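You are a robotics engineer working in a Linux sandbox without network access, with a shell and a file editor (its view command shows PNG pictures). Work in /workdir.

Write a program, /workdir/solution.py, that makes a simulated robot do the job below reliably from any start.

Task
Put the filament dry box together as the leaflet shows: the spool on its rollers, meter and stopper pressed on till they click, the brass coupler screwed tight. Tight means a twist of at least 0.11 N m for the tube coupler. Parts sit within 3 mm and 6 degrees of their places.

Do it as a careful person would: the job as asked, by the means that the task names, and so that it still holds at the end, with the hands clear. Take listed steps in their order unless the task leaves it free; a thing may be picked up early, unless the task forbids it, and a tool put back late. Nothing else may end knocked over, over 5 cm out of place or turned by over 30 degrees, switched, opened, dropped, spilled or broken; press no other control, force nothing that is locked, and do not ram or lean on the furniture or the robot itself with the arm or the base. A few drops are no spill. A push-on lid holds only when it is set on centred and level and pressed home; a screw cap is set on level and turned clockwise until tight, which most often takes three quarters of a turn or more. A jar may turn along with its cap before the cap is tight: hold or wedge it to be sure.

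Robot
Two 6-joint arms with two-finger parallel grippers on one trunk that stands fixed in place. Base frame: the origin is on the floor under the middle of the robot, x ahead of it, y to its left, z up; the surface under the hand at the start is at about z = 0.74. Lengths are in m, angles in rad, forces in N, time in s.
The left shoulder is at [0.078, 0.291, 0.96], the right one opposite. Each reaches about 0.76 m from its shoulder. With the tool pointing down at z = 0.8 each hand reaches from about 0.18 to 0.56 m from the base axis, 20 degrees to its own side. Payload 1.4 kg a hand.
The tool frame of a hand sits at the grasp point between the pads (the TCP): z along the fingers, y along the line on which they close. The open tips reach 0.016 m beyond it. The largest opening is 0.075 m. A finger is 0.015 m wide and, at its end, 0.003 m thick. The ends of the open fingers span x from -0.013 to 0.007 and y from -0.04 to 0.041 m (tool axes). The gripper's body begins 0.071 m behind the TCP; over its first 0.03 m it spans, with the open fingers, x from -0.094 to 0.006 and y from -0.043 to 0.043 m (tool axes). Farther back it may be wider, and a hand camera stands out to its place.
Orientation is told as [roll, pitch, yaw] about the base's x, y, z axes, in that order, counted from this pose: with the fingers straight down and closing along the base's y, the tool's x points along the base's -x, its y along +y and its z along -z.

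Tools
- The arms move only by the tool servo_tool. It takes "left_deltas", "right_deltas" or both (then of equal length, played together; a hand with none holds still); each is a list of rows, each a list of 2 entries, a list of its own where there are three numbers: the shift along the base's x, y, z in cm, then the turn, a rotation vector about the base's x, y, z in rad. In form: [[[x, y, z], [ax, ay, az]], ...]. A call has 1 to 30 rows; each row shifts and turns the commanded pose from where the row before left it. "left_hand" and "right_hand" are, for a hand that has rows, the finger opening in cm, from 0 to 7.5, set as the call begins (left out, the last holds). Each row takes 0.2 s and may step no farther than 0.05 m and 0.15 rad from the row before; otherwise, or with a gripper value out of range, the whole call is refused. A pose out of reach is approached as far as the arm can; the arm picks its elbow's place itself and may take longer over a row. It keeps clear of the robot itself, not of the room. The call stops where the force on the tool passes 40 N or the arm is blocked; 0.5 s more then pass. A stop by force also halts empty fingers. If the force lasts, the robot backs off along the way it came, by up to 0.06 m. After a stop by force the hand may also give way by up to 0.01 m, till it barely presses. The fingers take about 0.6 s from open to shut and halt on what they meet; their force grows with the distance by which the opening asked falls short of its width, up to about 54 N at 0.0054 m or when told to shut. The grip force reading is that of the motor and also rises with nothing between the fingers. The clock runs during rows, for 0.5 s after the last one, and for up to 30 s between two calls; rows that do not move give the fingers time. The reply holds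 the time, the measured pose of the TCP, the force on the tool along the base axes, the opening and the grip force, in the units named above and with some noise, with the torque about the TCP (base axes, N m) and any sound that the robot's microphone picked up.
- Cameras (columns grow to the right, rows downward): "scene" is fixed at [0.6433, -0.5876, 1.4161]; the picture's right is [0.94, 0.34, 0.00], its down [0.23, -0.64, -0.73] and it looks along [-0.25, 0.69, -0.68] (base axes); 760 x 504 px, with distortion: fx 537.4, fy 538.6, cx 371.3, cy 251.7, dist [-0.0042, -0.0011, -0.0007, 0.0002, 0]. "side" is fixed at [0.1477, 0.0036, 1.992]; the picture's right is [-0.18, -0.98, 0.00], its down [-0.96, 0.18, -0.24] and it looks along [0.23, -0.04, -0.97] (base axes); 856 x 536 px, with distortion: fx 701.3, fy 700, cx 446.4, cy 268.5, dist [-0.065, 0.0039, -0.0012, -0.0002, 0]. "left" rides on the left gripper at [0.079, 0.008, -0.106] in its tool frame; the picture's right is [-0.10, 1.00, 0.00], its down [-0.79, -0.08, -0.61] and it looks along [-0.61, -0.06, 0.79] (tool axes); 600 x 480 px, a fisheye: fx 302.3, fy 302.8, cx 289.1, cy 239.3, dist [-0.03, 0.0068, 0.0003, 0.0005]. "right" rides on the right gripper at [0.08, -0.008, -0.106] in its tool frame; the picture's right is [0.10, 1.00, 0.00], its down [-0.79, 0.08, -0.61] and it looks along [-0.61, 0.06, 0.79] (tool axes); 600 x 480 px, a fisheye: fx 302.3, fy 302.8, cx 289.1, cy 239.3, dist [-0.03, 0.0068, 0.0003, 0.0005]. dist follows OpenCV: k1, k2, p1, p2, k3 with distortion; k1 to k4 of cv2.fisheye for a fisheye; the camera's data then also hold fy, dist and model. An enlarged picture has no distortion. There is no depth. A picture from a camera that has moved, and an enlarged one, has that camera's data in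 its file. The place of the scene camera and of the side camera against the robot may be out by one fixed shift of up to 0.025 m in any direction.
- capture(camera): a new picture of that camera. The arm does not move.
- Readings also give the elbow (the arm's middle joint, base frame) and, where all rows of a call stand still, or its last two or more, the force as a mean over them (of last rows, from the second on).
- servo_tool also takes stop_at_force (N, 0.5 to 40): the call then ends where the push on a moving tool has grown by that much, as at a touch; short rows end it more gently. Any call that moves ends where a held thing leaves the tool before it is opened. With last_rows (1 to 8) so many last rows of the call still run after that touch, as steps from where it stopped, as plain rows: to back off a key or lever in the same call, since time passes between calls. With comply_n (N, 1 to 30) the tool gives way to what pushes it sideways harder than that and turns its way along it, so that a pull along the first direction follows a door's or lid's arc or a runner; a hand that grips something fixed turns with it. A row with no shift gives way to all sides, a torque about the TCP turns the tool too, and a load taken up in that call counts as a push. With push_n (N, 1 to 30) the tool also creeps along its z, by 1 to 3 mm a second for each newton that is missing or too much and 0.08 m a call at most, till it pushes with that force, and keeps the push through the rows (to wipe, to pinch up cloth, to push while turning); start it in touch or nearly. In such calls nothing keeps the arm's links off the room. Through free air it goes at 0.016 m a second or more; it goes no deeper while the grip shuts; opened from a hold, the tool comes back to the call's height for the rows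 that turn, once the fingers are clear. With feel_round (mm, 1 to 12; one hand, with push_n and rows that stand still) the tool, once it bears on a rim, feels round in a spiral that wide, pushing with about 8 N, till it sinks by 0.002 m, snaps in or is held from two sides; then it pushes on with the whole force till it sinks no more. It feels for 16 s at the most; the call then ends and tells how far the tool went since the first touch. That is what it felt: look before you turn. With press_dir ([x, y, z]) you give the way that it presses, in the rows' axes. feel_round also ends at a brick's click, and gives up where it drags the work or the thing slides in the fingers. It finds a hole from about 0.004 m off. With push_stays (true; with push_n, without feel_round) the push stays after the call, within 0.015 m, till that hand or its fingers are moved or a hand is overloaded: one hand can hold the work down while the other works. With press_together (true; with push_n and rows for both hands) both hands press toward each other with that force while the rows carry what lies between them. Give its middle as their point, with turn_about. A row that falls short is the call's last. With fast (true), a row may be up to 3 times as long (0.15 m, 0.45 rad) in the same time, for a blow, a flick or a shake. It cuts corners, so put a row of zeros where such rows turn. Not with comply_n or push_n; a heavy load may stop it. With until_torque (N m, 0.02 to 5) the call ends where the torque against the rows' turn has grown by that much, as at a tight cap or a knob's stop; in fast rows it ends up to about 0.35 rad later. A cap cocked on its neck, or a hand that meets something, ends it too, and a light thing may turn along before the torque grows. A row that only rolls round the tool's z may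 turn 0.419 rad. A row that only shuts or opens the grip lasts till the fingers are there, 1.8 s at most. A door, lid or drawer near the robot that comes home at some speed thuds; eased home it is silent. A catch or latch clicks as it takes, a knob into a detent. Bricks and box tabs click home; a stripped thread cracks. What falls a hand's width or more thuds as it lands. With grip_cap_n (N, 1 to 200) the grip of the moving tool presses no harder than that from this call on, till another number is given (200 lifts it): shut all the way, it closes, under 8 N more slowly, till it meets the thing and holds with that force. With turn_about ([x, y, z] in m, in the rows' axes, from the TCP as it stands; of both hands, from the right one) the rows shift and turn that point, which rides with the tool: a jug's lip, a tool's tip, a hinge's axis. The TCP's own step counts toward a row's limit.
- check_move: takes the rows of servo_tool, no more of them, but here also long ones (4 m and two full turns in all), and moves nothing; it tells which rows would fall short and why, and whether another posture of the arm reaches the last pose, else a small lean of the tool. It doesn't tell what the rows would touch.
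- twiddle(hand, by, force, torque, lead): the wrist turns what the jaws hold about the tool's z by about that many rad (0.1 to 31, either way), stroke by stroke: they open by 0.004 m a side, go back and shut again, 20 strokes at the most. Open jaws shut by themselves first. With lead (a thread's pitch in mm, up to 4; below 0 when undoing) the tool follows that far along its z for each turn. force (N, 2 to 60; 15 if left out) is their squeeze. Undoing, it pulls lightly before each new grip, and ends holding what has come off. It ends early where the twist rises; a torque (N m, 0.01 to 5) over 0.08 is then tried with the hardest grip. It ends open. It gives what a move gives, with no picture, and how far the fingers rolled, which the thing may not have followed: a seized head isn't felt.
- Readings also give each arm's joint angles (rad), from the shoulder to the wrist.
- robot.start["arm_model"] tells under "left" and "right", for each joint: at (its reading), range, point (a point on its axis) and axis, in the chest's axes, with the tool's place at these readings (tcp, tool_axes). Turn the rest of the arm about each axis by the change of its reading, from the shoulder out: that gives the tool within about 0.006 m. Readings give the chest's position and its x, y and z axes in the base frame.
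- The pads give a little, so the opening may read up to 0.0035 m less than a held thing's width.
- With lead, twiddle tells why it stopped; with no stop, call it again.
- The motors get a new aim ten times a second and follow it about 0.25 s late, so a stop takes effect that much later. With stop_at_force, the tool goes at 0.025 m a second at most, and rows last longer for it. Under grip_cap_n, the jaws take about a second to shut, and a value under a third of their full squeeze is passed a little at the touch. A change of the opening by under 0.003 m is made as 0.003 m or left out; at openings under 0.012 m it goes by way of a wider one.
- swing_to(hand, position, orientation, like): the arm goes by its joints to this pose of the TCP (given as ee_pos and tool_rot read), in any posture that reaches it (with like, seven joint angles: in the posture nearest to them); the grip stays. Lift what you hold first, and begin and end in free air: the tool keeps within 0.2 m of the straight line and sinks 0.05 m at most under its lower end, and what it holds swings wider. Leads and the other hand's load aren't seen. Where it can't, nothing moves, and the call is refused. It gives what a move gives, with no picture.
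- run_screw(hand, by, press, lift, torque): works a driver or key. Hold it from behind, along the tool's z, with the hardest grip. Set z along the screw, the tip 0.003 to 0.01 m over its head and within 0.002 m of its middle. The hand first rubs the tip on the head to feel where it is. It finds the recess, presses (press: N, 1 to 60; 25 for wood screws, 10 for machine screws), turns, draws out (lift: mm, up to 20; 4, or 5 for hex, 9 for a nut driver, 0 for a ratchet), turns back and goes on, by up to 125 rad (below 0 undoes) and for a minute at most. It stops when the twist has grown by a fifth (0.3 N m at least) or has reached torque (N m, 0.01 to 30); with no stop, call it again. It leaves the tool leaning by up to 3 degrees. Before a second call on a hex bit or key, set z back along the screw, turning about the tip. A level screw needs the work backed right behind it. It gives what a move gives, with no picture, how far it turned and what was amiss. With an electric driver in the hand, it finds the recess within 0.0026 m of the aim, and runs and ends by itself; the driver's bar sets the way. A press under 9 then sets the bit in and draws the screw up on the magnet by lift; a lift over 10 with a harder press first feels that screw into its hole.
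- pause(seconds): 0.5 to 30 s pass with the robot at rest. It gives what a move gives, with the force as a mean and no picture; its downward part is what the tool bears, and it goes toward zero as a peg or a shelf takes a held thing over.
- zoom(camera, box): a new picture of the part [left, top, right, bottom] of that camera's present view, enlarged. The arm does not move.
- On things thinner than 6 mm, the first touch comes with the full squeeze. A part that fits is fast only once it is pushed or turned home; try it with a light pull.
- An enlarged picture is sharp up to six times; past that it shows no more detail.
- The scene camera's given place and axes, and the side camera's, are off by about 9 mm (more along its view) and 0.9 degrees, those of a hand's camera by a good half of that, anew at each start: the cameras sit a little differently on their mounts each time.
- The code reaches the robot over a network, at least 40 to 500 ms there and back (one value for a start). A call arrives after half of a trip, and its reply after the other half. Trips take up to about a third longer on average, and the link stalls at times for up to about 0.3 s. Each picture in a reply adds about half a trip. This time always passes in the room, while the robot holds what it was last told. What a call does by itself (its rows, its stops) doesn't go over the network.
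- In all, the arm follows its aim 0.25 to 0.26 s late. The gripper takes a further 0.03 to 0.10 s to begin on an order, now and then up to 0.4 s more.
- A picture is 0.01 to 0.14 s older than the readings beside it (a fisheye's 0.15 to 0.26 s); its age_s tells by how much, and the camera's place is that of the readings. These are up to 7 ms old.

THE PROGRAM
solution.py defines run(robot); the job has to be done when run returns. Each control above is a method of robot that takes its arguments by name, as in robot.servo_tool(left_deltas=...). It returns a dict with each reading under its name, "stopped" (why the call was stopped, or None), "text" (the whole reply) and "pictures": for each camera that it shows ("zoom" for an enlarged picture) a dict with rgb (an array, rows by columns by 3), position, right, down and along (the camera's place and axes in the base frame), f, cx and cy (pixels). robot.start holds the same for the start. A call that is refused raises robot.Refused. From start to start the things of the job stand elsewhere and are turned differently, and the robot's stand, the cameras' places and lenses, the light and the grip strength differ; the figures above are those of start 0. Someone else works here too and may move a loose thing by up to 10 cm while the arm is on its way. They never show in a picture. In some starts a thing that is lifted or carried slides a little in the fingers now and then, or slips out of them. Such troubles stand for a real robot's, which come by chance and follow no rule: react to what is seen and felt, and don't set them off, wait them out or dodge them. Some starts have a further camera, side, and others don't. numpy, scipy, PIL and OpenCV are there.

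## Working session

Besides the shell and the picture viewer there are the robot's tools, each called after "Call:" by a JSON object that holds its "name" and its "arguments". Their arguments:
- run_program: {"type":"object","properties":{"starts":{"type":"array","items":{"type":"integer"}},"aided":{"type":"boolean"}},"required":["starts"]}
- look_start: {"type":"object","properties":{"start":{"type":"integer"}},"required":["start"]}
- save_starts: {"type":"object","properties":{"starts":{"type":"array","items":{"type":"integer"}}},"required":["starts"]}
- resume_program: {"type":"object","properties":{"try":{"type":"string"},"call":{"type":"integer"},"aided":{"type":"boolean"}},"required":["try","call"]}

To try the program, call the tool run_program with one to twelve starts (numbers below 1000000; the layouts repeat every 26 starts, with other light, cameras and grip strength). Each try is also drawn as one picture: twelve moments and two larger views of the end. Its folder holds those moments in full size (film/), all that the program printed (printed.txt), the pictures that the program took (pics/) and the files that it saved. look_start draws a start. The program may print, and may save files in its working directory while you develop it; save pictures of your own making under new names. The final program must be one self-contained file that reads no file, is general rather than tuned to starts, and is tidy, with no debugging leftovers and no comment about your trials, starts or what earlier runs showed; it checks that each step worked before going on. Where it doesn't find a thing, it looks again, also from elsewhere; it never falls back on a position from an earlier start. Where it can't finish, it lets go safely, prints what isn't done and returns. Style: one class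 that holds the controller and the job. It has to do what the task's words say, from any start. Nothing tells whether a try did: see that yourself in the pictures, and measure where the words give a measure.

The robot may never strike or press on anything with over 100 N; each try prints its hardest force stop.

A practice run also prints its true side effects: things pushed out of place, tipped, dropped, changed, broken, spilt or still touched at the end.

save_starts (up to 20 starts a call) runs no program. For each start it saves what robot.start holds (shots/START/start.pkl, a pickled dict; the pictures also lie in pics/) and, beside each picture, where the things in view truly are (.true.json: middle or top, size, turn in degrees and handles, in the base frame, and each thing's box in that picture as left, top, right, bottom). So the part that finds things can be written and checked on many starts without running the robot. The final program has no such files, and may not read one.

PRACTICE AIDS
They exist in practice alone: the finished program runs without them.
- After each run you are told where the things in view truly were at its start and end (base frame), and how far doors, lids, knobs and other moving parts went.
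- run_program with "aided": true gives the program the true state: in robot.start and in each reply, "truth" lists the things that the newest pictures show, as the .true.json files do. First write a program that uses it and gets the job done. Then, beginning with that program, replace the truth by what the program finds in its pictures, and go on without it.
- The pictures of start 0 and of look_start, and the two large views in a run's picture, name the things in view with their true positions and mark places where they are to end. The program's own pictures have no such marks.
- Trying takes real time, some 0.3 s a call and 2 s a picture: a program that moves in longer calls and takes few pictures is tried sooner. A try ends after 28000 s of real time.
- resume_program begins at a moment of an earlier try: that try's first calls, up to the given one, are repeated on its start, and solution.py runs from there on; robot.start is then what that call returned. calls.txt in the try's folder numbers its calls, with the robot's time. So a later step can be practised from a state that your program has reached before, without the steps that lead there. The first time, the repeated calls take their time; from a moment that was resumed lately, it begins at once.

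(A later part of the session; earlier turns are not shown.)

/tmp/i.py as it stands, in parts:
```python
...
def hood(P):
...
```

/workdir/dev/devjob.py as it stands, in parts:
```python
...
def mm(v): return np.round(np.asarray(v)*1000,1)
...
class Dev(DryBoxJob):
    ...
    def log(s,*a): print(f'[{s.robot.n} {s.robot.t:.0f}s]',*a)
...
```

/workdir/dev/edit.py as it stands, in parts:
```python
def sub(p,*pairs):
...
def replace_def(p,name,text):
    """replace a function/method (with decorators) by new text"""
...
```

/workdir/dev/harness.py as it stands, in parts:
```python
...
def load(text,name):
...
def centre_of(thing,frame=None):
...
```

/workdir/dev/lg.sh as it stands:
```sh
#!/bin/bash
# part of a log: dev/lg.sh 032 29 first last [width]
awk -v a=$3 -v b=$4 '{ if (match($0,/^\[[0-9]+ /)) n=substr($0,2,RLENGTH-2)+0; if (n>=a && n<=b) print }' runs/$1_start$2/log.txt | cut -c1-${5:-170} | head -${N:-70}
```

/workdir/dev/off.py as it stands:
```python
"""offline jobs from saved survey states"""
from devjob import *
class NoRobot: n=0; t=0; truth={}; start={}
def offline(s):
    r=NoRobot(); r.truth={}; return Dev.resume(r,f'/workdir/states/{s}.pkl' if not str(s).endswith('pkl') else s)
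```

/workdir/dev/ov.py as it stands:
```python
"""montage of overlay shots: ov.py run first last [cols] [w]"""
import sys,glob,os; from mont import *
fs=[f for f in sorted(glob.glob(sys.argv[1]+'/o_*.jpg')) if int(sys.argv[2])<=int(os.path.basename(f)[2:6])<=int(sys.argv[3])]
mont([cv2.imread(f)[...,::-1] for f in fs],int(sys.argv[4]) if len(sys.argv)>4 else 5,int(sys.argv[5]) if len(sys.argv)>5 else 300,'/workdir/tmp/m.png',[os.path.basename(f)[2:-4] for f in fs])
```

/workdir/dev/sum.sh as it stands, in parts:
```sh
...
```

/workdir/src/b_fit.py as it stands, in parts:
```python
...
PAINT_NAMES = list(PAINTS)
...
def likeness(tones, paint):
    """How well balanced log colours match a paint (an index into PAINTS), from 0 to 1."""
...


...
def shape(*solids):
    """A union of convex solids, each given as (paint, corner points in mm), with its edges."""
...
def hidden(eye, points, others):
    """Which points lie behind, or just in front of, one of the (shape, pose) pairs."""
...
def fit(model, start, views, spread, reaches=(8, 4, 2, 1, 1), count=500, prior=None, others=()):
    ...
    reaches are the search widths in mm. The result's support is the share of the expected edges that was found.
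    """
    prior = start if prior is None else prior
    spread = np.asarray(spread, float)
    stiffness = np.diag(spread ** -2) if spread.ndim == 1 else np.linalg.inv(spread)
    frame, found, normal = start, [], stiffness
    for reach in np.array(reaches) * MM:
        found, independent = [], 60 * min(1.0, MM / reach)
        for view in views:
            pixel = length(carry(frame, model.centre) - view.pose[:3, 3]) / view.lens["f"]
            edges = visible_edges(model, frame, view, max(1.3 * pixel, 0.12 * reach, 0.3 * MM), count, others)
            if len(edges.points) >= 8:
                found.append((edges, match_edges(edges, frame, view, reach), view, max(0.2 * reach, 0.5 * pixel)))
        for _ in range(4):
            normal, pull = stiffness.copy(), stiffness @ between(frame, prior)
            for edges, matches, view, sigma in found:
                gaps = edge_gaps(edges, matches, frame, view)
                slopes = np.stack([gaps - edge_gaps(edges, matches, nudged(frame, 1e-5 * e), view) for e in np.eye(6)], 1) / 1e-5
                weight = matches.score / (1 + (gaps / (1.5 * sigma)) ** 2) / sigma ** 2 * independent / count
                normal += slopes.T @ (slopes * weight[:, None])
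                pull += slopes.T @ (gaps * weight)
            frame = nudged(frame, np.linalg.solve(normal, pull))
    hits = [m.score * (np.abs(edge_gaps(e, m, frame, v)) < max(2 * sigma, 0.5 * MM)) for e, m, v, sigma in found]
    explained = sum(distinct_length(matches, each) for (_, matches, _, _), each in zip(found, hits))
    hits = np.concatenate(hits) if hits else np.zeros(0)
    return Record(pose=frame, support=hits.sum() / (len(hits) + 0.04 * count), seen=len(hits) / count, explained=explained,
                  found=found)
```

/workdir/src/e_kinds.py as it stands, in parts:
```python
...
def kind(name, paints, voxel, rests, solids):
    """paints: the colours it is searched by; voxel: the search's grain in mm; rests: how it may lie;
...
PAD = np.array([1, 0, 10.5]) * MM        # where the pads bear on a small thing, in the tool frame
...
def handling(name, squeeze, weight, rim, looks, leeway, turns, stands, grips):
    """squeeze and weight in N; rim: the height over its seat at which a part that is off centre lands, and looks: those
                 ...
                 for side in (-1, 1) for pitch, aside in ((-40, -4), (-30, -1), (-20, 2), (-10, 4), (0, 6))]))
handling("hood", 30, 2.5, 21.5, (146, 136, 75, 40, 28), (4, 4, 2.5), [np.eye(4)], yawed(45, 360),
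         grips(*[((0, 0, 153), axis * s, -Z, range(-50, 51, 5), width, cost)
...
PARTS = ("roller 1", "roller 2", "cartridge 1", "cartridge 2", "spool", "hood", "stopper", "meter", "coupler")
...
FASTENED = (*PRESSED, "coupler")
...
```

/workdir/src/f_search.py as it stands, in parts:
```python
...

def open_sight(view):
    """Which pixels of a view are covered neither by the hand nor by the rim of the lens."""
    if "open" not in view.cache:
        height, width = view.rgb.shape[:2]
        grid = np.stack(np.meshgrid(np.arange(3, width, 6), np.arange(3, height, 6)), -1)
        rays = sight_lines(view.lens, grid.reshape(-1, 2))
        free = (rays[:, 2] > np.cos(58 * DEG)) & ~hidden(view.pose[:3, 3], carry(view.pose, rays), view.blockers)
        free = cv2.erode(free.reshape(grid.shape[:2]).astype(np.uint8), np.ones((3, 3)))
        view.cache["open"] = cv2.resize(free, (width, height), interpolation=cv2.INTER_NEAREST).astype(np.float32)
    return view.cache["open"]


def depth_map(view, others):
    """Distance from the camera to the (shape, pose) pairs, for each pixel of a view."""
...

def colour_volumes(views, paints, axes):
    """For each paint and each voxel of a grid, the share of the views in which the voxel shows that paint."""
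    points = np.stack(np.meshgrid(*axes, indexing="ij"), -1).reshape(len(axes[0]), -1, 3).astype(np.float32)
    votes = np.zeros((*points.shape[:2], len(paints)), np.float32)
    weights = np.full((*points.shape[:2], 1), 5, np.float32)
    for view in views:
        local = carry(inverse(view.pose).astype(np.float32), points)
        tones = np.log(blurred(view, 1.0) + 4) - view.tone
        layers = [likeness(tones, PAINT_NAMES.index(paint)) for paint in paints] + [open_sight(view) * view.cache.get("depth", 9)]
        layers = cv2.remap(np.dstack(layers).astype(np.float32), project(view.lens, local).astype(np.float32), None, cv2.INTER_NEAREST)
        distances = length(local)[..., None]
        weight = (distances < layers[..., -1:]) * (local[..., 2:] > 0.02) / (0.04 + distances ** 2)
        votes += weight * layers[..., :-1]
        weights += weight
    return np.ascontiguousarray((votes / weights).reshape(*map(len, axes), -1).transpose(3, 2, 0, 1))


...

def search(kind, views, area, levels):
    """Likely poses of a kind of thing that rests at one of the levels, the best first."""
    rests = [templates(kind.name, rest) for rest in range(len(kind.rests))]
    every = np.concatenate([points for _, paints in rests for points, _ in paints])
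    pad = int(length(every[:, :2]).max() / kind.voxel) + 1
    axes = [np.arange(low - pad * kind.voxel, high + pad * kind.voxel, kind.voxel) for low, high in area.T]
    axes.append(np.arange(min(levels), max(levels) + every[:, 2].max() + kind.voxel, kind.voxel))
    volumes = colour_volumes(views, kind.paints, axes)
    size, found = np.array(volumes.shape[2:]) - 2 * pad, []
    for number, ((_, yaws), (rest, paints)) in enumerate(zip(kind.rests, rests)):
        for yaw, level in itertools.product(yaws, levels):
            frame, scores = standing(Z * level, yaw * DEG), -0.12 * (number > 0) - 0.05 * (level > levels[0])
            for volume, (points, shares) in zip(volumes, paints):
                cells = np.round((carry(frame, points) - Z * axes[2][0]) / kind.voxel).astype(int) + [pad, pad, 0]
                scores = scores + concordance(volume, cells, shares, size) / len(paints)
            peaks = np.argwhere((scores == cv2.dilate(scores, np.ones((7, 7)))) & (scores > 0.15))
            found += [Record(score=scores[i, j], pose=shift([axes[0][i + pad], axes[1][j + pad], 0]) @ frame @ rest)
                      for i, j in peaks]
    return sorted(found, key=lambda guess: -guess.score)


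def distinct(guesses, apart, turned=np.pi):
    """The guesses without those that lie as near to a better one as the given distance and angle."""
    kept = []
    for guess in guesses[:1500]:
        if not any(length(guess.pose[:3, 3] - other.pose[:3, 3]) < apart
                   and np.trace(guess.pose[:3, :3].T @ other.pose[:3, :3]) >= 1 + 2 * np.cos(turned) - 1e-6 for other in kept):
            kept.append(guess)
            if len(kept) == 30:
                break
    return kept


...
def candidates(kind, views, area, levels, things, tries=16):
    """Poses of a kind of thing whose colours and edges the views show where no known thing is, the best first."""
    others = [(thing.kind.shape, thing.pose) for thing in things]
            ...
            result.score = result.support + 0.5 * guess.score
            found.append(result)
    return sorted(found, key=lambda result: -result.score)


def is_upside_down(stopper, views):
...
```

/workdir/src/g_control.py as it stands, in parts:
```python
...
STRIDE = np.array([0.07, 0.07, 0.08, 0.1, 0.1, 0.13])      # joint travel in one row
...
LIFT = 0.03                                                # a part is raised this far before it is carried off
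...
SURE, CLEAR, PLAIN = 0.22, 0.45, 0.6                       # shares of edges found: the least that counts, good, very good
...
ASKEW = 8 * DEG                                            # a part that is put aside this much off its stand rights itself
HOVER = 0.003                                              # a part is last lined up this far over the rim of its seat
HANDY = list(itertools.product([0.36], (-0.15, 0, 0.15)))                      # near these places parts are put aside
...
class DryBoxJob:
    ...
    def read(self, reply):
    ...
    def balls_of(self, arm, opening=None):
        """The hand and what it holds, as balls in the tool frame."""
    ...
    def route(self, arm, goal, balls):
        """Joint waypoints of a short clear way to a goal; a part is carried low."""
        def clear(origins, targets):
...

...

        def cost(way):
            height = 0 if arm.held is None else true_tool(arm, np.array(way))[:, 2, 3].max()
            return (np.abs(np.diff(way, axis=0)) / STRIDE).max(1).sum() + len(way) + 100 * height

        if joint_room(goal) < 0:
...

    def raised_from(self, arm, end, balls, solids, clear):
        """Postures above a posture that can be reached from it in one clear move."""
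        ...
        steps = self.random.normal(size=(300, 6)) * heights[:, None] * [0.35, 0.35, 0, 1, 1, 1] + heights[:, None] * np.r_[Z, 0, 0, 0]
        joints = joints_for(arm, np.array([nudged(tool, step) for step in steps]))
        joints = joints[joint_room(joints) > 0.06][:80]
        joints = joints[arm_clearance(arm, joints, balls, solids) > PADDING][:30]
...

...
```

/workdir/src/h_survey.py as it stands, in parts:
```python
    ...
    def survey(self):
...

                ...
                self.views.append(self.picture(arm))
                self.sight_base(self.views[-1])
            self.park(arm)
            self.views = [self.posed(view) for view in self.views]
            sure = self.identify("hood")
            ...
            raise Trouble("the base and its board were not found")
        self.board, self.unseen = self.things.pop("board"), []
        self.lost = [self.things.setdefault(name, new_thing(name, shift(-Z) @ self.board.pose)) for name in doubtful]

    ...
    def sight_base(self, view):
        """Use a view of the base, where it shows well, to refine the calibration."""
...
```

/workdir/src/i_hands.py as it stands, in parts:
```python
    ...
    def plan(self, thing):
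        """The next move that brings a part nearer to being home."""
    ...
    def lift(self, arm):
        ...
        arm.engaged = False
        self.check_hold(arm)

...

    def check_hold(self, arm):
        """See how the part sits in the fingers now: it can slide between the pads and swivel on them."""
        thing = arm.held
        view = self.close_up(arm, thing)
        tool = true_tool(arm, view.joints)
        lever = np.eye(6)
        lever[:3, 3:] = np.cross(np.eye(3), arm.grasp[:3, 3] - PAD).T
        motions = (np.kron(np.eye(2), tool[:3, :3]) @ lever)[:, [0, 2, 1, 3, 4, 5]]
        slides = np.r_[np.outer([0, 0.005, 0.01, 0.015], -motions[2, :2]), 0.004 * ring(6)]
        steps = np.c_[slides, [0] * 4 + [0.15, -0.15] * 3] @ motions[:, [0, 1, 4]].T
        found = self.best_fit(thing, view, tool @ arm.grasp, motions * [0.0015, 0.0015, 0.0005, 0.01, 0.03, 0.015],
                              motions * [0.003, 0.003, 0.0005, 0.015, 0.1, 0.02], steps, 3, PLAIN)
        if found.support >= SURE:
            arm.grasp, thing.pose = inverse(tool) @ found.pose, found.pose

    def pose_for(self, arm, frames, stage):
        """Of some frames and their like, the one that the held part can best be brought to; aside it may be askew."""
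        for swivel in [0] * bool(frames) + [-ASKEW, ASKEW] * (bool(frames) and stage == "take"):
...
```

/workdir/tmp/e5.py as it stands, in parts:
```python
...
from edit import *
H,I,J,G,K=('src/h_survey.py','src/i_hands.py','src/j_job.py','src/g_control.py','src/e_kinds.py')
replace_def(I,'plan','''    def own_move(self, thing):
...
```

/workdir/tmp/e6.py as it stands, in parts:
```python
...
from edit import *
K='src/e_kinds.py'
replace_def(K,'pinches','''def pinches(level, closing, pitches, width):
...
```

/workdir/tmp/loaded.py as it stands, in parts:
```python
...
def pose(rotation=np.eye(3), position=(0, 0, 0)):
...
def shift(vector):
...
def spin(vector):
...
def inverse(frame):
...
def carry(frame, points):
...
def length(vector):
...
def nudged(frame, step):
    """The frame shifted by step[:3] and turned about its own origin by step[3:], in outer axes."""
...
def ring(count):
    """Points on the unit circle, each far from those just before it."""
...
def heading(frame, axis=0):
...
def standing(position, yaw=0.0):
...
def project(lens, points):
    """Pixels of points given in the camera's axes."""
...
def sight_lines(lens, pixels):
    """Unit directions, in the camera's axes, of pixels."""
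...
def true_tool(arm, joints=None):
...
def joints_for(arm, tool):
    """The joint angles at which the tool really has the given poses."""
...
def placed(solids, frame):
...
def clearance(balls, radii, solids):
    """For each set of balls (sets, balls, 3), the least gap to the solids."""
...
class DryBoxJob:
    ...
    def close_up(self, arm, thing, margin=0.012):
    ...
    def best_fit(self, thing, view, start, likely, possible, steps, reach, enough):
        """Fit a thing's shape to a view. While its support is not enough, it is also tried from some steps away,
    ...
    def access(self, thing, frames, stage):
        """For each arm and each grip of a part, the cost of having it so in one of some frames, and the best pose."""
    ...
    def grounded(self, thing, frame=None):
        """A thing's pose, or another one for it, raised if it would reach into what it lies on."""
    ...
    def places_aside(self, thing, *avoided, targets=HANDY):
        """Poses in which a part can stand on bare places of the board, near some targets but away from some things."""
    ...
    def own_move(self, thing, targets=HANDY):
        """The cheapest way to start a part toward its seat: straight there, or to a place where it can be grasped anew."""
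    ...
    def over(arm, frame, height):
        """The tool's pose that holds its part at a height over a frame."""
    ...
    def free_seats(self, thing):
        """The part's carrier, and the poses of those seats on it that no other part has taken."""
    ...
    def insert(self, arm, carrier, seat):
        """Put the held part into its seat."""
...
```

View /workdir/runs/036_start47/film.png

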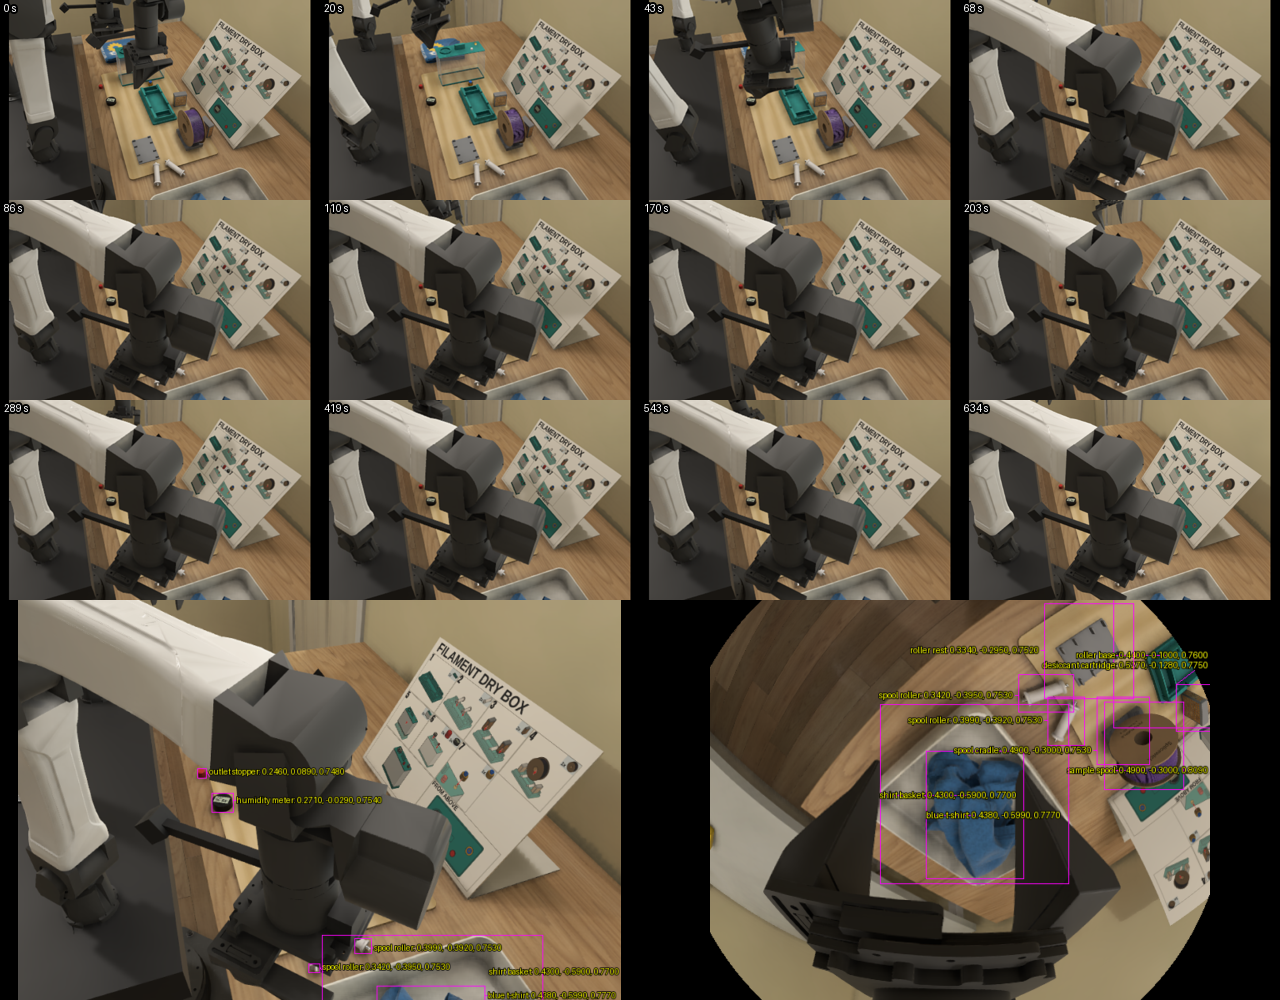

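```bash
cd /workdir && grep -n "MOVED\|!!" runs/036_start55/log.txt | cut -c1-150 | head; dev/lg.sh 036 4 103 129 150; cat > tmp/t_top5.py <<'E'
import sys; sys.path[:0]=['/workdir/dev','/workdir/tmp']
from off import *
for s in (55,47):
    job=offline(f'/workdir/runs/036_start{s}/state_end.pkl'); hood=job.things['hood']; job.lost=[]; job.unseen=[]
    print(s,'handle',mm(carry(hood.pose,Z*.153)))
    t=job.access(hood,[job.grounded(hood)],'take'); c=t.costs.reshape(2,4,-1); print([(a,g,-50+5*k,round(float(c[a,g,k]),1)) for a,g,k in np.argwhere(np.isfinite(c)).tolist()])
    for T in (HANDY,ALL_OVER):
      P=job.places_aside(hood,targets=T); print(len(P),[ (mm(p[:2,3]).round().tolist(),round(heading(p)/DEG),round(float((t.costs+job.access(hood,[p],'take').costs).min()),1)) for p in P][:12])
E
python3 tmp/t_top5.py
```

```text
30:[61 198s]   MOVED cartridge to [343.  67. 757.] from [[431.0, -100.0, 775.0], [363.0, 95.0, 775.0]]
31:[61 198s]   MOVED hood to [494. 183. 820.] from [[472.0, 170.0, 898.0]]
32:[61 198s]   MOVED stopper to [240. -21. 689.] from [[309.0, 48.0, 754.0]]
33:[62 200s]   MOVED hood to [495. 147. 808.] from [[494.0, 183.0, 820.0]]
34:[62 200s]   MOVED stopper to [535. -73.   9.] from [[240.0, -21.0, 689.0]]
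35:[62 200s]   !! ['heard: thud']
[103 330s]   refit hood sup 0.41 seen 0.39 moved [ -0.8  -2.6   3.6 -24.2  11.   -1.7]
[103 330s]   ORIENT hood by 180 now 91 [90]
Trying again: the hood lies otherwise than it seemed.
[103 330s] TAKE hood left cost 4.68 width 44 tilt 41 to board
[105 338s]   refit hood sup 0.48 seen 0.38 moved [-0.3  0.4  0.2 -1.8 -1.6 -0.1]
[109 344s]   settle [ 2.5 -0.1  3.1] -> [ -1.   -0.3  -0.6 -12.7   6.7   2. ] 3 steps
[111 346s]   refit hood sup 0.40 seen 0.19 moved [ 1.   0.2 -0.5  0.9 -3.5 -0.1]
[116 354s]   settle [ 2.  -1.2  0.3] -> [ 0.9  0.2  1.1  4.5  1.2 -4.7] 5 steps
[119 358s]   hold open 43.7 sup 0.57 seen 0.19 moved [-1.7  0.3 -0.1  0.2 -4.5 -3.4]
[122 373s]   hold open 43.7 sup 0.12 seen 0.25 moved [0. 0. 0. 0. 0. 0.]
[125 381s]   lower: off [ -0.6   3.7 -12.7] F [ 0.3 -0.3 -1.4] 2 steps
[127 383s]   MOVED base to [486.  11. 760.] from [[486.0, 18.0, 760.0]]
[129 386s]   refit hood sup 0.08 seen 0.38 moved [ 0.4  2.9  0.1 23.6 -2.2 20.9]
Trying again: the hood is not where it was.
[129 386s] FIND hood [482.6 240.9 727.7]
    cand fallen hood 1 levels 3s [(52, 85, [493, 124, 788]), (39, 63, [460, 122, 788]), (17, 39, [489, 270, 801])]
55 handle [458.  218.5 783.6]
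[]
2 [([391.0, 205.0], 0, inf), ([391.0, 205.0], 180, inf)]
2 [([391.0, 205.0], 0, inf), ([391.0, 205.0], 180, inf)]
47 handle [398.4  28.  808.2]
[(1, 1, 25, 2.2), (1, 1, 30, 1.2), (1, 1, 35, 0.7), (1, 1, 40, 0.5), (1, 1, 45, 0.4), (1, 1, 50, 0.3)]
4 [([388.0, 121.0], 0, inf), ([359.0, 76.0], 45, inf), ([388.0, 121.0], 180, inf), ([359.0, 76.0], -135, inf)]
6 [([374.0, 106.0], 0, inf), ([418.0, 106.0], 0, inf), ([359.0, 76.0], 45, inf), ([374.0, 106.0], 180, inf), ([418.0, 106.0], 180, inf), ([359.0, 76.0], -135, inf)]
```

```bash
cd /workdir && python3 dev/ov.py runs/036_start4 111 129 4 400; sed -n 119,123p runs/036_start4/calls.txt; python3 - <<'E'
import pickle,numpy as np
d=pickle.load(open('/workdir/runs/036_start4/tape.pkl','rb'))
for i in range(115,129):
    n,k,r=d['log'][i]
    t=[(t['centre'],t['tilt'],t['yaw']) for t in (r.get('truth') or []) if 'hood' in t['name']]
    print(i+1,n,len(k.get('left_deltas',[])),r.get('left_ee_pos'),r.get('left_tool_rot'),r.get('left_finger_force'),t)
E
```

```text
119 358.4 s zoom
120 368.4 s servo_tool
121 373.3 s servo_tool
122 373.4 s zoom
123 377.6 s servo_tool
116 servo_tool 3 [0.5111, 0.3275, 0.7946] [0.047, -0.674, -1.615] 0.1 [([0.513, 0.252, 0.79], 90, 0.0)]
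117 servo_tool 1 [0.5106, 0.3278, 0.7951] [0.042, -0.672, -1.611] 26.7 [([0.513, 0.252, 0.79], 90, 1.0)]
118 servo_tool 8 [0.5058, 0.3318, 0.8156] [0.015, -0.642, -1.601] 26.8 [([0.507, 0.257, 0.805], 88, 0.0)]
119 zoom 0 None None None [([0.507, 0.257, 0.805], 88, 0.0)]
120 servo_tool 30 [0.4492, 0.2389, 0.9412] [-0.843, 0.035, 0.107] 27.1 [([0.442, 0.177, 0.895], 51, 102.0)]
121 servo_tool 21 [0.4901, 0.23, 0.9374] [-0.14, 0.836, 1.435] 26.6 [([0.497, 0.164, 0.901], 61, 179.0)]
122 zoom 0 None None None [([0.497, 0.164, 0.901], 61, 179.0)]
123 servo_tool 7 [0.4877, 0.2345, 0.9067] [-0.091, 0.822, 1.482] 26.5 [([0.494, 0.166, 0.869], 60, 180.0)]
124 servo_tool 5 [0.4896, 0.2351, 0.9001] [-0.096, 0.822, 1.478] 25.9 [([0.496, 0.167, 0.863], 60, 180.0)]
125 servo_tool 5 [0.4898, 0.2353, 0.8913] [-0.086, 0.826, 1.487] 26.5 [([0.495, 0.167, 0.853], 60, 180.0)]
126 servo_tool 2 [0.4886, 0.2371, 0.8858] [-0.075, 0.791, 1.485] 26.5 [([0.494, 0.171, 0.846], 58, 179.0)]
127 servo_tool 1 [0.4893, 0.2361, 0.8881] [-0.084, 0.806, 1.483] 0.1 [([0.499, 0.207, 0.79], 90, -177.0)]
128 servo_tool 10 [0.4889, 0.273, 0.9156] [-0.087, 0.799, 1.485] 0.1 [([0.499, 0.207, 0.79], 90, -177.0)]
129 zoom 0 None None None [([0.499, 0.207, 0.79], 90, -177.0)]
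```

View /workdir/tmp/m.png

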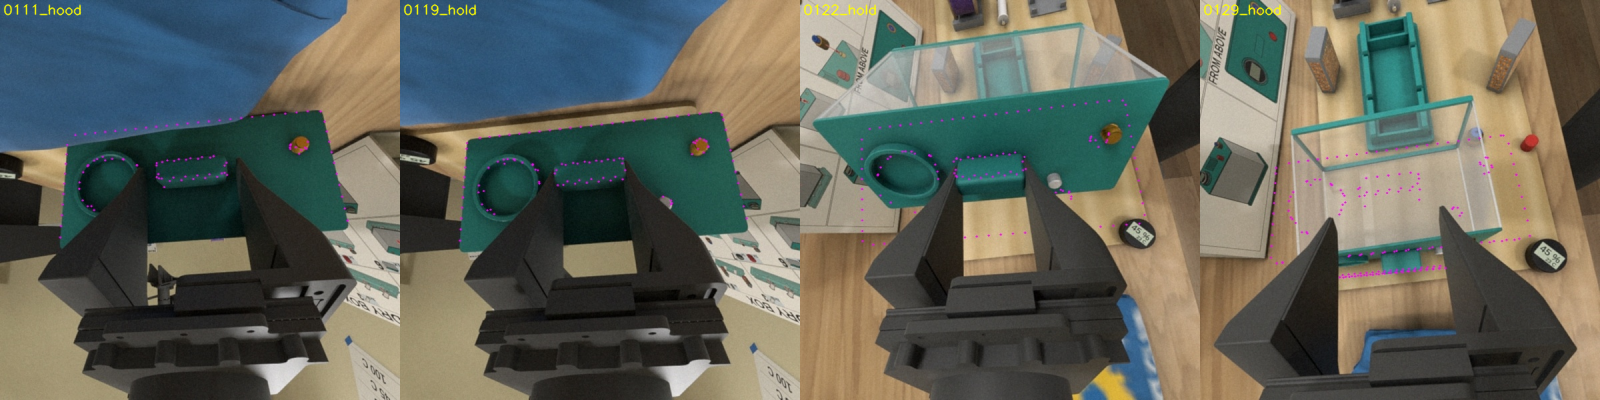

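```bash
cd /workdir && python3 - <<'E'
import sys; sys.path.insert(0,'dev')
from edit import sub,replace_def
replace_def('src/i_hands.py','check_hold','''    def check_hold(self, arm):
        """See how the part sits in the fingers now: it can slide between the pads and swivel on them, a heavy one far."""
        thing = arm.held
        view = self.close_up(arm, thing)
        tool = true_tool(arm, view.joints)
        for swivel in (0, *FAR_SWIVELS * (thing.kind.weight > 1)):
            grasp, lever = shift(PAD) @ spin(Y * swivel) @ shift(-PAD) @ arm.grasp, np.eye(6)
            lever[:3, 3:] = np.cross(np.eye(3), grasp[:3, 3] - PAD).T
            motions = (np.kron(np.eye(2), tool[:3, :3]) @ lever)[:, [0, 2, 1, 3, 4, 5]]
            slides = np.r_[np.outer([0, 0.005, 0.01, 0.015], -motions[2, :2]), 0.004 * ring(6)]
            steps = np.c_[slides, [0] * 4 + [0.15, -0.15] * 3] @ motions[:, [0, 1, 4]].T
            found = self.best_fit(thing, view, tool @ grasp, motions * [0.0015, 0.0015, 0.0005, 0.01, 0.03, 0.015],
                                  motions * [0.003, 0.003, 0.0005, 0.015, 0.1, 0.02], steps, 3, PLAIN)
            if found.support >= (1.5 * SURE if swivel else SURE):
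                arm.grasp, thing.pose = inverse(tool) @ found.pose, found.pose
                return
''')
sub('src/g_control.py',('''HOVER = 0.003 ''','''FAR_SWIVELS = (0.35, -0.35, 0.7, -0.7, 1.05, -1.05)        # a part that isn't found in the fingers is looked for at these angles
HOVER = 0.003 '''))
sub('src/e_kinds.py',('handling("hood", 30,','handling("hood", 50,'))
E
cat > tmp/t_cov.py <<'E'
import sys; sys.path[:0]=['/workdir/dev','/workdir/tmp']
from off import *
rng=np.random.default_rng(int(sys.argv[1])); res=[]
for n in range(int(sys.argv[1]),25,2):
    job=offline(n); job.lost=[]; hood=job.things['hood']
    for name in PARTS[:5]:
        t=job.things[name]; c,s=job.free_seats(t); t.pose=s[0]; t.carrier=c
    P0=hood.pose; k=0
    big=[s for t in job.things.values() if t.name not in('hood',*FASTENED) for s in placed(t.kind.solids,t.pose)]+[placed(job.board.kind.solids,job.board.pose)[-1]]
    for _ in range(200):
        sg=rng.choice([-1,1]); F=standing(P0[:3,3]+np.r_[rng.normal(size=2)*.04,0],heading(P0)+rng.normal()*.4)@shift(-Y*sg*.044)@spin(X*sg*np.pi/2)@shift(Y*sg*.044)
        B=hood.kind.balls
        if clearance(carry(F,B[:,:3])[None],B[:,3],big)[0]<0: continue
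        hood.pose=F; t0=time.time(); tk=job.access(hood,[job.grounded(hood)],'take').costs.min()
        try: p=job.plan(hood); r=f'{p.thing.name} {p.arm.name} {p.cost:.1f} {p.carrier.name}'
        except Trouble: r='NONE'; job.lost=[]
        print(n,mm(centre_of(hood)[:2]).round(),'z',F[:2,2].round(1),f'take {tk:.1f}',r,f'{time.time()-t0:.0f}s',flush=True); res.append((np.isfinite(tk),r!='NONE')); k+=1
        if k==2: break
print(np.mean(res,0),len(res))
E
(python3 tmp/t_cov.py 0 > tmp/c0.txt 2>&1 &  python3 tmp/t_cov.py 1 > tmp/c1.txt 2>&1; wait); cat tmp/c0.txt tmp/c1.txt
```

```text
0 [496. 142.] z [ 0.4 -0.9] take inf stopper right 2.2 board 4s
0 [508. 168.] z [0.3 0.9] take inf stopper right 2.2 board 4s
2 [241. 233.] z [-1.  -0.1] take inf NONE 3s
2 [336. 106.] z [-0.4 -0.9] take 0.5 NONE 15s
4 [368. 204.] z [-0.4 -0.9] take 0.5 hood left 1.2 base 2s
4 [315. 169.] z [-0.9 -0.4] take inf NONE 3s
6 [269. -60.] z [-0.4 -0.9] take inf meter right 1.1 board 3s
6 [ 279. -128.] z [-0.7 -0.7] take inf meter right 1.2 board 3s
8 [462. 147.] z [ 0.3 -0.9] take 0.9 stopper right 2.7 board 24s
8 [297. 172.] z [-0.2 -1. ] take 0.5 hood left 1.6 base 19s
10 [443.  98.] z [ 0.5 -0.8] take inf NONE 8s
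10 [287.  69.] z [-0.4 -0.9] take inf NONE 8s
12 [428.  19.] z [-0.1 -1. ] take inf NONE 2s
12 [498.  16.] z [ 0.1 -1. ] take 0.5 hood right 1.2 base 2s
14 [404. 123.] z [ 0.1 -1. ] take inf NONE 8s
14 [214. 111.] z [-0.4 -0.9] take inf NONE 7s
16 [331.  51.] z [-0.7 -0.7] take inf meter right 0.7 board 3s
20 [590.  66.] z [ 0.6 -0.8] take inf stopper right 3.3 board 22s
20 [553. 132.] z [0.1 1. ] take 0.8 stopper right 3.3 board 23s
22 [466.  32.] z [ 0.5 -0.9] take inf NONE 2s
22 [466.  30.] z [ 0.9 -0.3] take inf NONE 2s
24 [330.  54.] z [-0.9 -0.3] take inf meter right 1.9 board 2s
24 [375. 100.] z [-0.7 -0.7] take 0.5 meter right 1.8 board 3s
[0.3 0.6] 23
1 [268. 115.] z [-0.6 -0.8] take inf NONE 4s
1 [385. 243.] z [-0.3  1. ] take 0.5 hood left 4.0 board 4s
3 [473. 190.] z [-0. -1.] take inf meter right 1.7 board 8s
5 [432. 172.] z [-0. -1.] take inf NONE 3s
5 [470. 214.] z [ 0.3 -0.9] take inf NONE 2s
7 [495. 280.] z [-0.3  1. ] take 0.5 stopper right 1.3 board 3s
7 [493. 261.] z [0. 1.] take inf stopper right 1.3 board 3s
9 [382. 135.] z [-0.2 -1. ] take 0.5 NONE 13s
9 [398. 115.] z [-0.6 -0.8] take 0.5 hood left 1.2 base 1s
11 [345. 105.] z [-0.7 -0.7] take inf NONE 1s
11 [347. 187.] z [-0.6 -0.8] take 0.5 hood left 5.9 board 3s
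13 [202. 218.] z [-0.9 -0.5] take inf NONE 3s
15 [324. 190.] z [-0.9 -0.3] take inf NONE 7s
17 [353.   2.] z [ 0.2 -1. ] take inf NONE 4s
17 [270. -71.] z [-0.6 -0.8] take inf NONE 5s
21 [454.  83.] z [ 0.4 -0.9] take inf NONE 2s
21 [296.  52.] z [-0.8 -0.7] take inf NONE 4s
23 [387. 167.] z [0. 1.] take 0.5 stopper right 4.5 board 19s
23 [367. 149.] z [-0.2  1. ] take 0.5 stopper right 2.8 board 25s
[0.4 0.4] 19
```

```bash
cd /workdir && cat > tmp/t_rows.py <<'E'
import pickle,numpy as np
from scipy.spatial.transform import Rotation as R
np.set_printoptions(precision=1,suppress=True,linewidth=150)
for f,c in(('034_start55',394),('034_start47',253),('032_start32',319)):
    d=pickle.load(open(f'/workdir/runs/{f}/tape.pkl','rb')); n,k,r=d['log'][c-1]
    rows=[v for a,v in k.items() if a.endswith('deltas')][0]; rot=R.identity(); p=np.zeros(3); out=[]
    for s,t in rows[:10]:
        p=p+s; rot=R.from_rotvec(t)*rot; out.append(f"z{p[2]:.0f} v{np.hypot(*s[:2])*5:.0f} t{np.degrees(np.arccos(rot.as_matrix()[2,2])):.0f}")
    print(f,len(rows),r['stopped'][:20],' | '.join(out),[(t['centre'],t['tilt']) for t in r.get('truth',[]) if 'hood' in t['name']])
E
python3 tmp/t_rows.py
```

```text
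034_start55 23 stopped in row 6 (le z1 v2 t1 | z2 v3 t2 | z4 v4 t5 | z7 v4 t7 | z10 v3 t10 | z12 v2 t12 | z13 v1 t14 | z14 v0 t14 | z13 v6 t10 | z13 v3 t10 [([0.428, 0.316, 0.814], 77)]
034_start47 27 stopped in row 8 (ri z3 v2 t3 | z5 v3 t6 | z8 v5 t11 | z11 v4 t16 | z13 v3 t20 | z14 v1 t21 | z14 v12 t18 | z14 v7 t16 | z14 v10 t13 | z14 v7 t12 [([0.55, 0.218, 0.808], 75)]
032_start32 19 stopped in row 5 (ri z1 v2 t2 | z4 v4 t3 | z7 v6 t6 | z10 v5 t8 | z11 v3 t9 | z10 v11 t6 | z10 v8 t6 | z10 v12 t5 | z11 v16 t4 | z11 v18 t2 [([0.433, 0.065, 0.829], 0)]
```

```bash
cd /workdir && cat > tmp/t_route.py <<'E'
import sys; sys.path[:0]=['/workdir/dev','/workdir/tmp']
from off import *
out=[]
for n in range(int(sys.argv[1]),25,2):
    job=offline(n); job.lost=[]; hood=job.things['hood']
    for name in PARTS[:5]:
        t=job.things[name]; c,s=job.free_seats(t); t.pose=s[0]; t.carrier=c
    p=job.own_move(hood)
    if not np.isfinite(p.cost) or p.carrier.name!='base': continue
    arm=p.arm; arm.held=hood; arm.grasp=inverse(p.grip); arm.opening=arm.width=p.width
    arm.joints=joints_for(arm,shift(Z*LIFT)@job.grounded(hood)@p.grip); goal=joints_for(arm,job.over(arm,p.carrier.pose@p.seat,hood.kind.looks[0]))
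    t0=time.process_time()
    try: way=[arm.joints]+job.route(arm,goal,job.balls_of(arm))
    except NoWay as e: print(n,e); continue
    path=np.concatenate([a+(b-a)*np.linspace(0,1,12)[:,None] for a,b in zip(way,way[1:])]); H=true_tool(arm,path)@arm.grasp
    out.append((n,len(way)-1,round(np.degrees(np.arccos(H[:,2,2].min()))),round(H[:,2,3].max()*1000-746),round(time.process_time()-t0,1)))
print(out)
E
run2(){ (python3 $1 0 > tmp/c0.txt 2>&1 &  python3 $1 1 > tmp/c1.txt 2>&1; wait); cat tmp/c0.txt tmp/c1.txt; }; run2 tmp/t_route.py
python3 - <<'E'
import sys; sys.path.insert(0,'dev')
from edit import sub
sub('src/g_control.py',('''"""Joint waypoints of a short clear way to a goal; a part is carried low."""''','''"""Joint waypoints of a short clear way to a goal; a part is carried low and level."""'''),
('''            height = 0 if arm.held is None else true_tool(arm, np.array(way))[:, 2, 3].max()
            return (np.abs(np.diff(way, axis=0)) / STRIDE).max(1).sum() + len(way) + 100 * height
''','''            rows = (np.abs(np.diff(way, axis=0)) / STRIDE).max(1).sum() + len(way)
            if arm.held is None:
                return rows
            tools = true_tool(arm, np.r_[way, np.add(way[1:], way[:-1]) / 2])
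            tilt = length(tools[:, None, 2, :3] - tools[[0, len(way) - 1], 2, :3]).min(1).max()
            return rows + 100 * tools[:, 2, 3].max() + 400 * arm.held.kind.size * tilt
'''),
('''        joints = joints_for(arm, np.array([nudged(tool, step) for step in steps]))
''','''        steps[::2, 3:5] *= 0.2
        joints = joints_for(arm, np.array([nudged(tool, step) for step in steps]))
'''))
E
run2 tmp/t_route.py
```

```text
[(0, 3, 18, 190, 0.9), (2, 3, 13, 188, 0.8), (4, 3, 11, 181, 0.9), (6, 3, 5, 168, 0.7), (8, 3, 15, 195, 0.7), (10, 3, 13, 166, 0.5), (12, 3, 3, 166, 0.5), (14, 2, 13, 160, 0.4), (16, 3, 14, 165, 0.6), (18, 2, 12, 156, 0.4), (20, 3, 10, 164, 0.6), (22, 3, 7, 178, 0.6), (24, 2, 14, 174, 0.5)]
[(1, 3, 18, 196, 1.0), (5, 3, 22, 179, 0.7), (7, 3, 6, 164, 0.4), (11, 3, 18, 175, 0.8), (13, 3, 12, 175, 0.9), (15, 3, 25, 227, 1.0), (17, 3, 5, 170, 0.7), (19, 3, 45, 175, 1.3), (21, 2, 13, 159, 0.5), (23, 3, 14, 165, 0.7)]
[(0, 3, 10, 205, 0.4), (2, 3, 13, 207, 0.4), (4, 3, 10, 189, 0.4), (6, 3, 2, 168, 0.6), (8, 3, 9, 204, 0.4), (10, 3, 1, 196, 0.6), (12, 2, 3, 156, 0.5), (14, 2, 3, 159, 0.5), (16, 3, 4, 166, 0.4), (18, 2, 2, 157, 0.5), (20, 3, 7, 166, 0.4), (22, 3, 3, 175, 0.9), (24, 3, 4, 188, 0.6)]
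[(1, 3, 13, 196, 0.4), (5, 3, 12, 189, 0.4), (7, 3, 4, 189, 0.2), (11, 3, 13, 202, 0.4), (13, 3, 8, 188, 0.5), (15, 3, 12, 184, 0.3), (17, 3, 3, 188, 0.7), (19, 3, 45, 171, 1.4), (21, 3, 5, 188, 0.6), (23, 3, 7, 195, 0.3)]
```

```bash
cd /workdir && sed -n 1,40p src/a_geometry.py; grep -n "cache" src/*.py dev/devjob.py | grep -v lru; W=700 dev/sum.sh 034 30 39 61 44 45 53 60 | tr '|' '\n' | grep "==\|!!\|MOVED\|FIND" | tr '\n' '|' | cut -c1-3000
```

```text
"""Assemble the filament dry box as its leaflet shows, with two arms and their hand cameras."""
import contextlib
import functools
import itertools
from types import SimpleNamespace as Record

import cv2
import numpy as np
from scipy.spatial import ConvexHull
from scipy.spatial.transform import Rotation

MM = 1e-3
DEG = np.pi / 180
X, Y, Z = np.eye(3)
TABLE, BOARD = 0.74, 0.746      # heights of the table and of the board that the kit lies on


# ---------------------------------------------------------------- poses

def turn(vector):
    """Rotation matrix of a rotation vector."""
    return cv2.Rodrigues(np.asarray(vector, float))[0]


def turn_of(matrix):
    """Rotation vector of a rotation matrix or pose, or of a stack of them."""
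    return Rotation.from_matrix(matrix[..., :3, :3]).as_rotvec()


def pose(rotation=np.eye(3), position=(0, 0, 0)):
    result = np.eye(4)
    result[:3, :3], result[:3, 3] = rotation, position
    return result


def shift(vector):
    return pose(position=vector)


def spin(vector):
src/b_fit.py:57:    if sigma not in view.cache:
src/b_fit.py:58:        view.cache[sigma] = cv2.GaussianBlur(view.rgb.astype(np.float32), (0, 0), sigma)
src/b_fit.py:59:    return view.cache[sigma]
src/f_search.py:16:    if "open" not in view.cache:
src/f_search.py:22:        view.cache["open"] = cv2.resize(free, (width, height), interpolation=cv2.INTER_NEAREST).astype(np.float32)
src/f_search.py:23:    return view.cache["open"]
src/f_search.py:43:        layers = [likeness(tones, PAINT_NAMES.index(paint)) for paint in paints] + [open_sight(view) * view.cache.get("depth", 9)]
src/f_search.py:139:        view.cache["depth"] = depth_map(view, others)
src/g_control.py:334:        view.pose, view.cache = tool @ view.arm.mount, {}
dev/devjob.py:24:        for v in s.views: v.cache={}
== 30|44 MOVED rolto [ 479. -217.  757.]|!! the rol1 is not where it was.|45 FIND rol1 [ 464.1 -154.4  754.9]|!! the hood doesn't take the meter.|548 FIND hood [481.7  21.1 755.7]|564 FIND base [473.9  27.6 751.5]|== 39|!! the coupler is not where it was.|40 FIND coupler [240.9 189.2 751.1]|!! the R arm doesn't reach there.|== 61|== 44|265 MOVED stopper to [385. 206. 754.]|!! the stopper is not where it was.|266 FIND stopper [431.1 242.9 754.1]|== 45|== 53|1 MOVED hood to [374. 236. 829.]|== 60|38 FIND car2 [ 556.  -183.   765.6]|
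```

```bash
cd /workdir && python3 - <<'E'
import sys; sys.path.insert(0,'dev')
from edit import sub,replace_def
replace_def('src/f_search.py','open_sight','''def open_sight(view):
    """Which pixels of a view are covered neither by the hand nor by the rim of the lens."""
    if view.open is None:
        height, width = view.rgb.shape[:2]
        grid = np.stack(np.meshgrid(np.arange(3, width, 6), np.arange(3, height, 6)), -1)
        rays = sight_lines(view.lens, grid.reshape(-1, 2))
        free = (rays[:, 2] > np.cos(58 * DEG)) & ~hidden(view.pose[:3, 3], carry(view.pose, rays), view.blockers)
        free = cv2.erode(free.reshape(grid.shape[:2]).astype(np.uint8), np.ones((3, 3)))
        view.open = cv2.resize(free, (width, height), interpolation=cv2.INTER_NEAREST)
    return view.open
''')
replace_def('src/f_search.py','colour_volumes','''def colour_volumes(views, paints, axes, others):
    """For each paint and each voxel (z, x, y) of a grid, the share of the views in which the voxel shows that paint."""
    floor = np.stack(np.meshgrid(*axes[:2], [0], indexing="ij"), -1)[:, :, 0].astype(np.float32)
    votes = np.zeros((len(axes[2]), *floor.shape[:2], len(paints)), np.float32)
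    weights = np.full((*votes.shape[:3], 1), 5, np.float32)
    for view in views:
        tones = np.log(cv2.GaussianBlur(view.rgb.astype(np.float32), (0, 0), 1.05) + 4) - view.tone
        layers = [likeness(tones, PAINT_NAMES.index(paint)) for paint in paints] + [open_sight(view) * depth_map(view, others)]
        layers = np.dstack(layers).astype(np.float32)
        for k, height in enumerate(axes[2]):
            local = carry((inverse(view.pose) @ shift(Z * height)).astype(np.float32), floor)
            shown = cv2.remap(layers, project(view.lens, local).astype(np.float32), None, cv2.INTER_NEAREST)
            distances = length(local)[..., None]
            weight = (distances < shown[..., -1:]) * (local[..., 2:] > 0.02) / (0.04 + distances ** 2)
            votes[k] += weight * shown[..., :-1]
            weights[k] += weight
    return np.ascontiguousarray(np.moveaxis(votes / weights, -1, 0))
''')
sub('src/f_search.py',('def search(kind, views, area, levels):','def search(kind, views, area, levels, others=()):'),
('colour_volumes(views, kind.paints, axes)\n','colour_volumes(views, kind.paints, axes, others)\n'),
('''    for view in views:
        view.cache["depth"] = depth_map(view, others)
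    guesses = search(kind, views, area, levels)[:1500]
''','''    guesses = search(kind, views, area, levels, others)
'''),
('''    return sorted(found, key=lambda guess: -guess.score)


def distinct''','''    return sorted(found, key=lambda guess: -guess.score)[:1500]


def distinct'''),
('for guess in guesses[:1500]:','for guess in guesses:'),
('''            found.append(result)
''','''            found.append(result)
            for view in chosen:
                view.blurs.clear()
'''))
sub('src/b_fit.py',('''    if sigma not in view.cache:
        view.cache[sigma] = cv2.GaussianBlur(view.rgb.astype(np.float32), (0, 0), sigma)
    return view.cache[sigma]''','''    if sigma not in view.blurs:
        view.blurs[sigma] = cv2.GaussianBlur(view.rgb.astype(np.float32), (0, 0), sigma)
    return view.blurs[sigma]'''),
('''seen=len(hits) / count, explained=explained,
                  found=found)''','''seen=len(hits) / count, explained=explained)'''))
sub('src/g_control.py',('view.pose, view.cache = tool @ view.arm.mount, {}','view.pose, view.blurs, view.open = tool @ view.arm.mount, {}, None'))
sub('src/h_survey.py',('''                self.sight_base(self.views[-1])
''','''                self.sight_base(self.views[-1])
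                self.views[-1].blurs.clear()
'''),('self.board, self.unseen = self.things.pop("board"), []','self.board, self.unseen, self.views = self.things.pop("board"), [], []'))
sub('dev/devjob.py',('for v in s.views: v.cache={}','for v in s.views: v.blurs={}'))
E
grep -n "\.found" src/*.py dev/devjob.py; sed -i 's/sum(a.nbytes for v in s.views for a in v.cache.values())>>20/sum(a.nbytes for v in s.views for a in v.blurs.values())>>20/' tmp/t_mem.py; sed -i 's/job=M(Replay/job=M(Replay/; s/^class M(DryBoxJob):/class M(DryBoxJob):\n    def raised_from(s,*a): return OLD(s,*a)/' tmp/t_mem.py; python3 - <<'E'
t=open('/workdir/tmp/t_mem.py').read()
t=t.replace("class M(","import re,textwrap\nsrc=open('/workdir/bak/src_036/g_control.py').read(); m=re.search(r'    def raised_from.*?\\n\\n',src,re.S); ns=dict(vars(harness)); exec(textwrap.dedent(m.group(0)),ns); OLD=ns['raised_from']\nclass M(")
open('/workdir/tmp/t_mem.py','w').write(t)
E
python3 tmp/t_mem.py | cut -c1-120; grep "^    cand" runs/036_start4/log.txt | head -13 | cut -c1-120
```

```text
import (83, 83)
start (96, 96)
    cand hood 1 levels 4s [(27, 45, [464, 229, 747]), (27, 43, [465, 230, 746]), (6, 34, [435, -35, 734])]
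hood (170, 197) 13 10
    cand hood 1 levels 2s [(40, 83, [466, 224, 744]), (37, 80, [466, 224, 744]), (5, 40, [464, 227, 741])]
hood (190, 218) 16 19
    cand leaflet 1 levels 4s [(58, 87, [656, 46, 744]), (60, 86, [656, 46, 743]), (57, 84, [656, 46, 744])]
leaflet (175, 218) 3 23
    cand spool 1 levels 4s [(42, 70, [536, -180, 808]), (35, 67, [536, -180, 808]), (18, 45, [535, -179, 805])]
spool (176, 218) 3 27
    cand basket 1 levels 3s [(27, 50, [475, -492, 740]), (28, 45, [474, -492, 740]), (12, 28, [464, -521, 740])]
basket (176, 218) 3 30
    cand meter 1 levels 2s [(71, 114, [312, 285, 755]), (62, 101, [312, 285, 756]), (54, 89, [312, 285, 756])]
meter (185, 218) 0 32
    cand stopper 1 levels 3s [(78, 119, [304, 134, 753]), (66, 104, [304, 134, 753]), (64, 101, [304, 134, 752])]
stopper (189, 218) 16 36
    cand coupler 1 levels 2s [(48, 80, [376, 116, 753]), (34, 56, [375, 114, 756]), (28, 49, [376, 116, 749])]
coupler (192, 218) 19 41
    cand roller 1 levels 4s [(54, 91, [464, -156, 756]), (52, 89, [439, -278, 751]), (50, 78, [439, -278, 751])]
roller 1 (195, 218) 9 44
    cand roller 1 levels 3s [(52, 89, [439, -278, 751]), (50, 78, [439, -278, 751]), (24, 49, [457, -285, 749])]
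roller 2 (195, 218) 9 47
    cand cartridge 1 levels 6s [(35, 75, [322, 22, 775]), (40, 75, [574, -21, 774]), (40, 73, [574, -21, 774])]
cartridge 1 (203, 225) 6 53
    cand cartridge 1 levels 6s [(40, 75, [574, -21, 774]), (40, 73, [574, -21, 774]), (35, 64, [574, -21, 774])]
cartridge 2 (192, 225) 6 59
    cand board 1 levels 5s [(52, 77, [448, 17, 739]), (14, 32, [290, 11, 740]), (8, 30, [486, -1, 740])]
board (186, 225) 3 64
(161, 225)
    cand hood 1 levels 3s [(27, 45, [464, 229, 747]), (27, 43, [465, 230, 746]), (6, 34, [435, -35, 734])]
    cand hood 1 levels 2s [(40, 83, [466, 224, 744]), (37, 80, [466, 224, 744]), (5, 40, [464, 227, 741])]
    cand leaflet 1 levels 3s [(58, 87, [656, 46, 744]), (60, 86, [656, 46, 743]), (57, 84, [656, 46, 744])]
    cand spool 1 levels 4s [(42, 70, [536, -180, 808]), (35, 67, [536, -180, 808]), (18, 45, [535, -179, 805])]
    cand basket 1 levels 3s [(27, 50, [475, -492, 740]), (28, 45, [474, -492, 740]), (12, 28, [464, -521, 740])]
    cand meter 1 levels 2s [(71, 114, [312, 285, 755]), (62, 101, [312, 285, 756]), (54, 89, [312, 285, 756])]
    cand stopper 1 levels 3s [(78, 119, [304, 134, 753]), (66, 104, [304, 134, 753]), (64, 101, [304, 134, 752])]
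    cand coupler 1 levels 3s [(48, 80, [376, 116, 753]), (34, 56, [375, 114, 756]), (28, 49, [376, 116, 749])]
    cand roller 1 levels 4s [(54, 91, [464, -156, 756]), (52, 89, [439, -278, 751]), (50, 78, [439, -278, 751])]
    cand roller 1 levels 3s [(52, 89, [439, -278, 751]), (50, 78, [439, -278, 751]), (24, 49, [457, -285, 749])]
    cand cartridge 1 levels 6s [(35, 75, [322, 22, 775]), (40, 75, [574, -21, 774]), (40, 73, [574, -21, 774])]
    cand cartridge 1 levels 6s [(40, 75, [574, -21, 774]), (40, 73, [574, -21, 774]), (35, 64, [574, -21, 774])]
    cand board 1 levels 5s [(52, 77, [448, 17, 739]), (14, 32, [290, 11, 740]), (8, 30, [486, -1, 740])]
```

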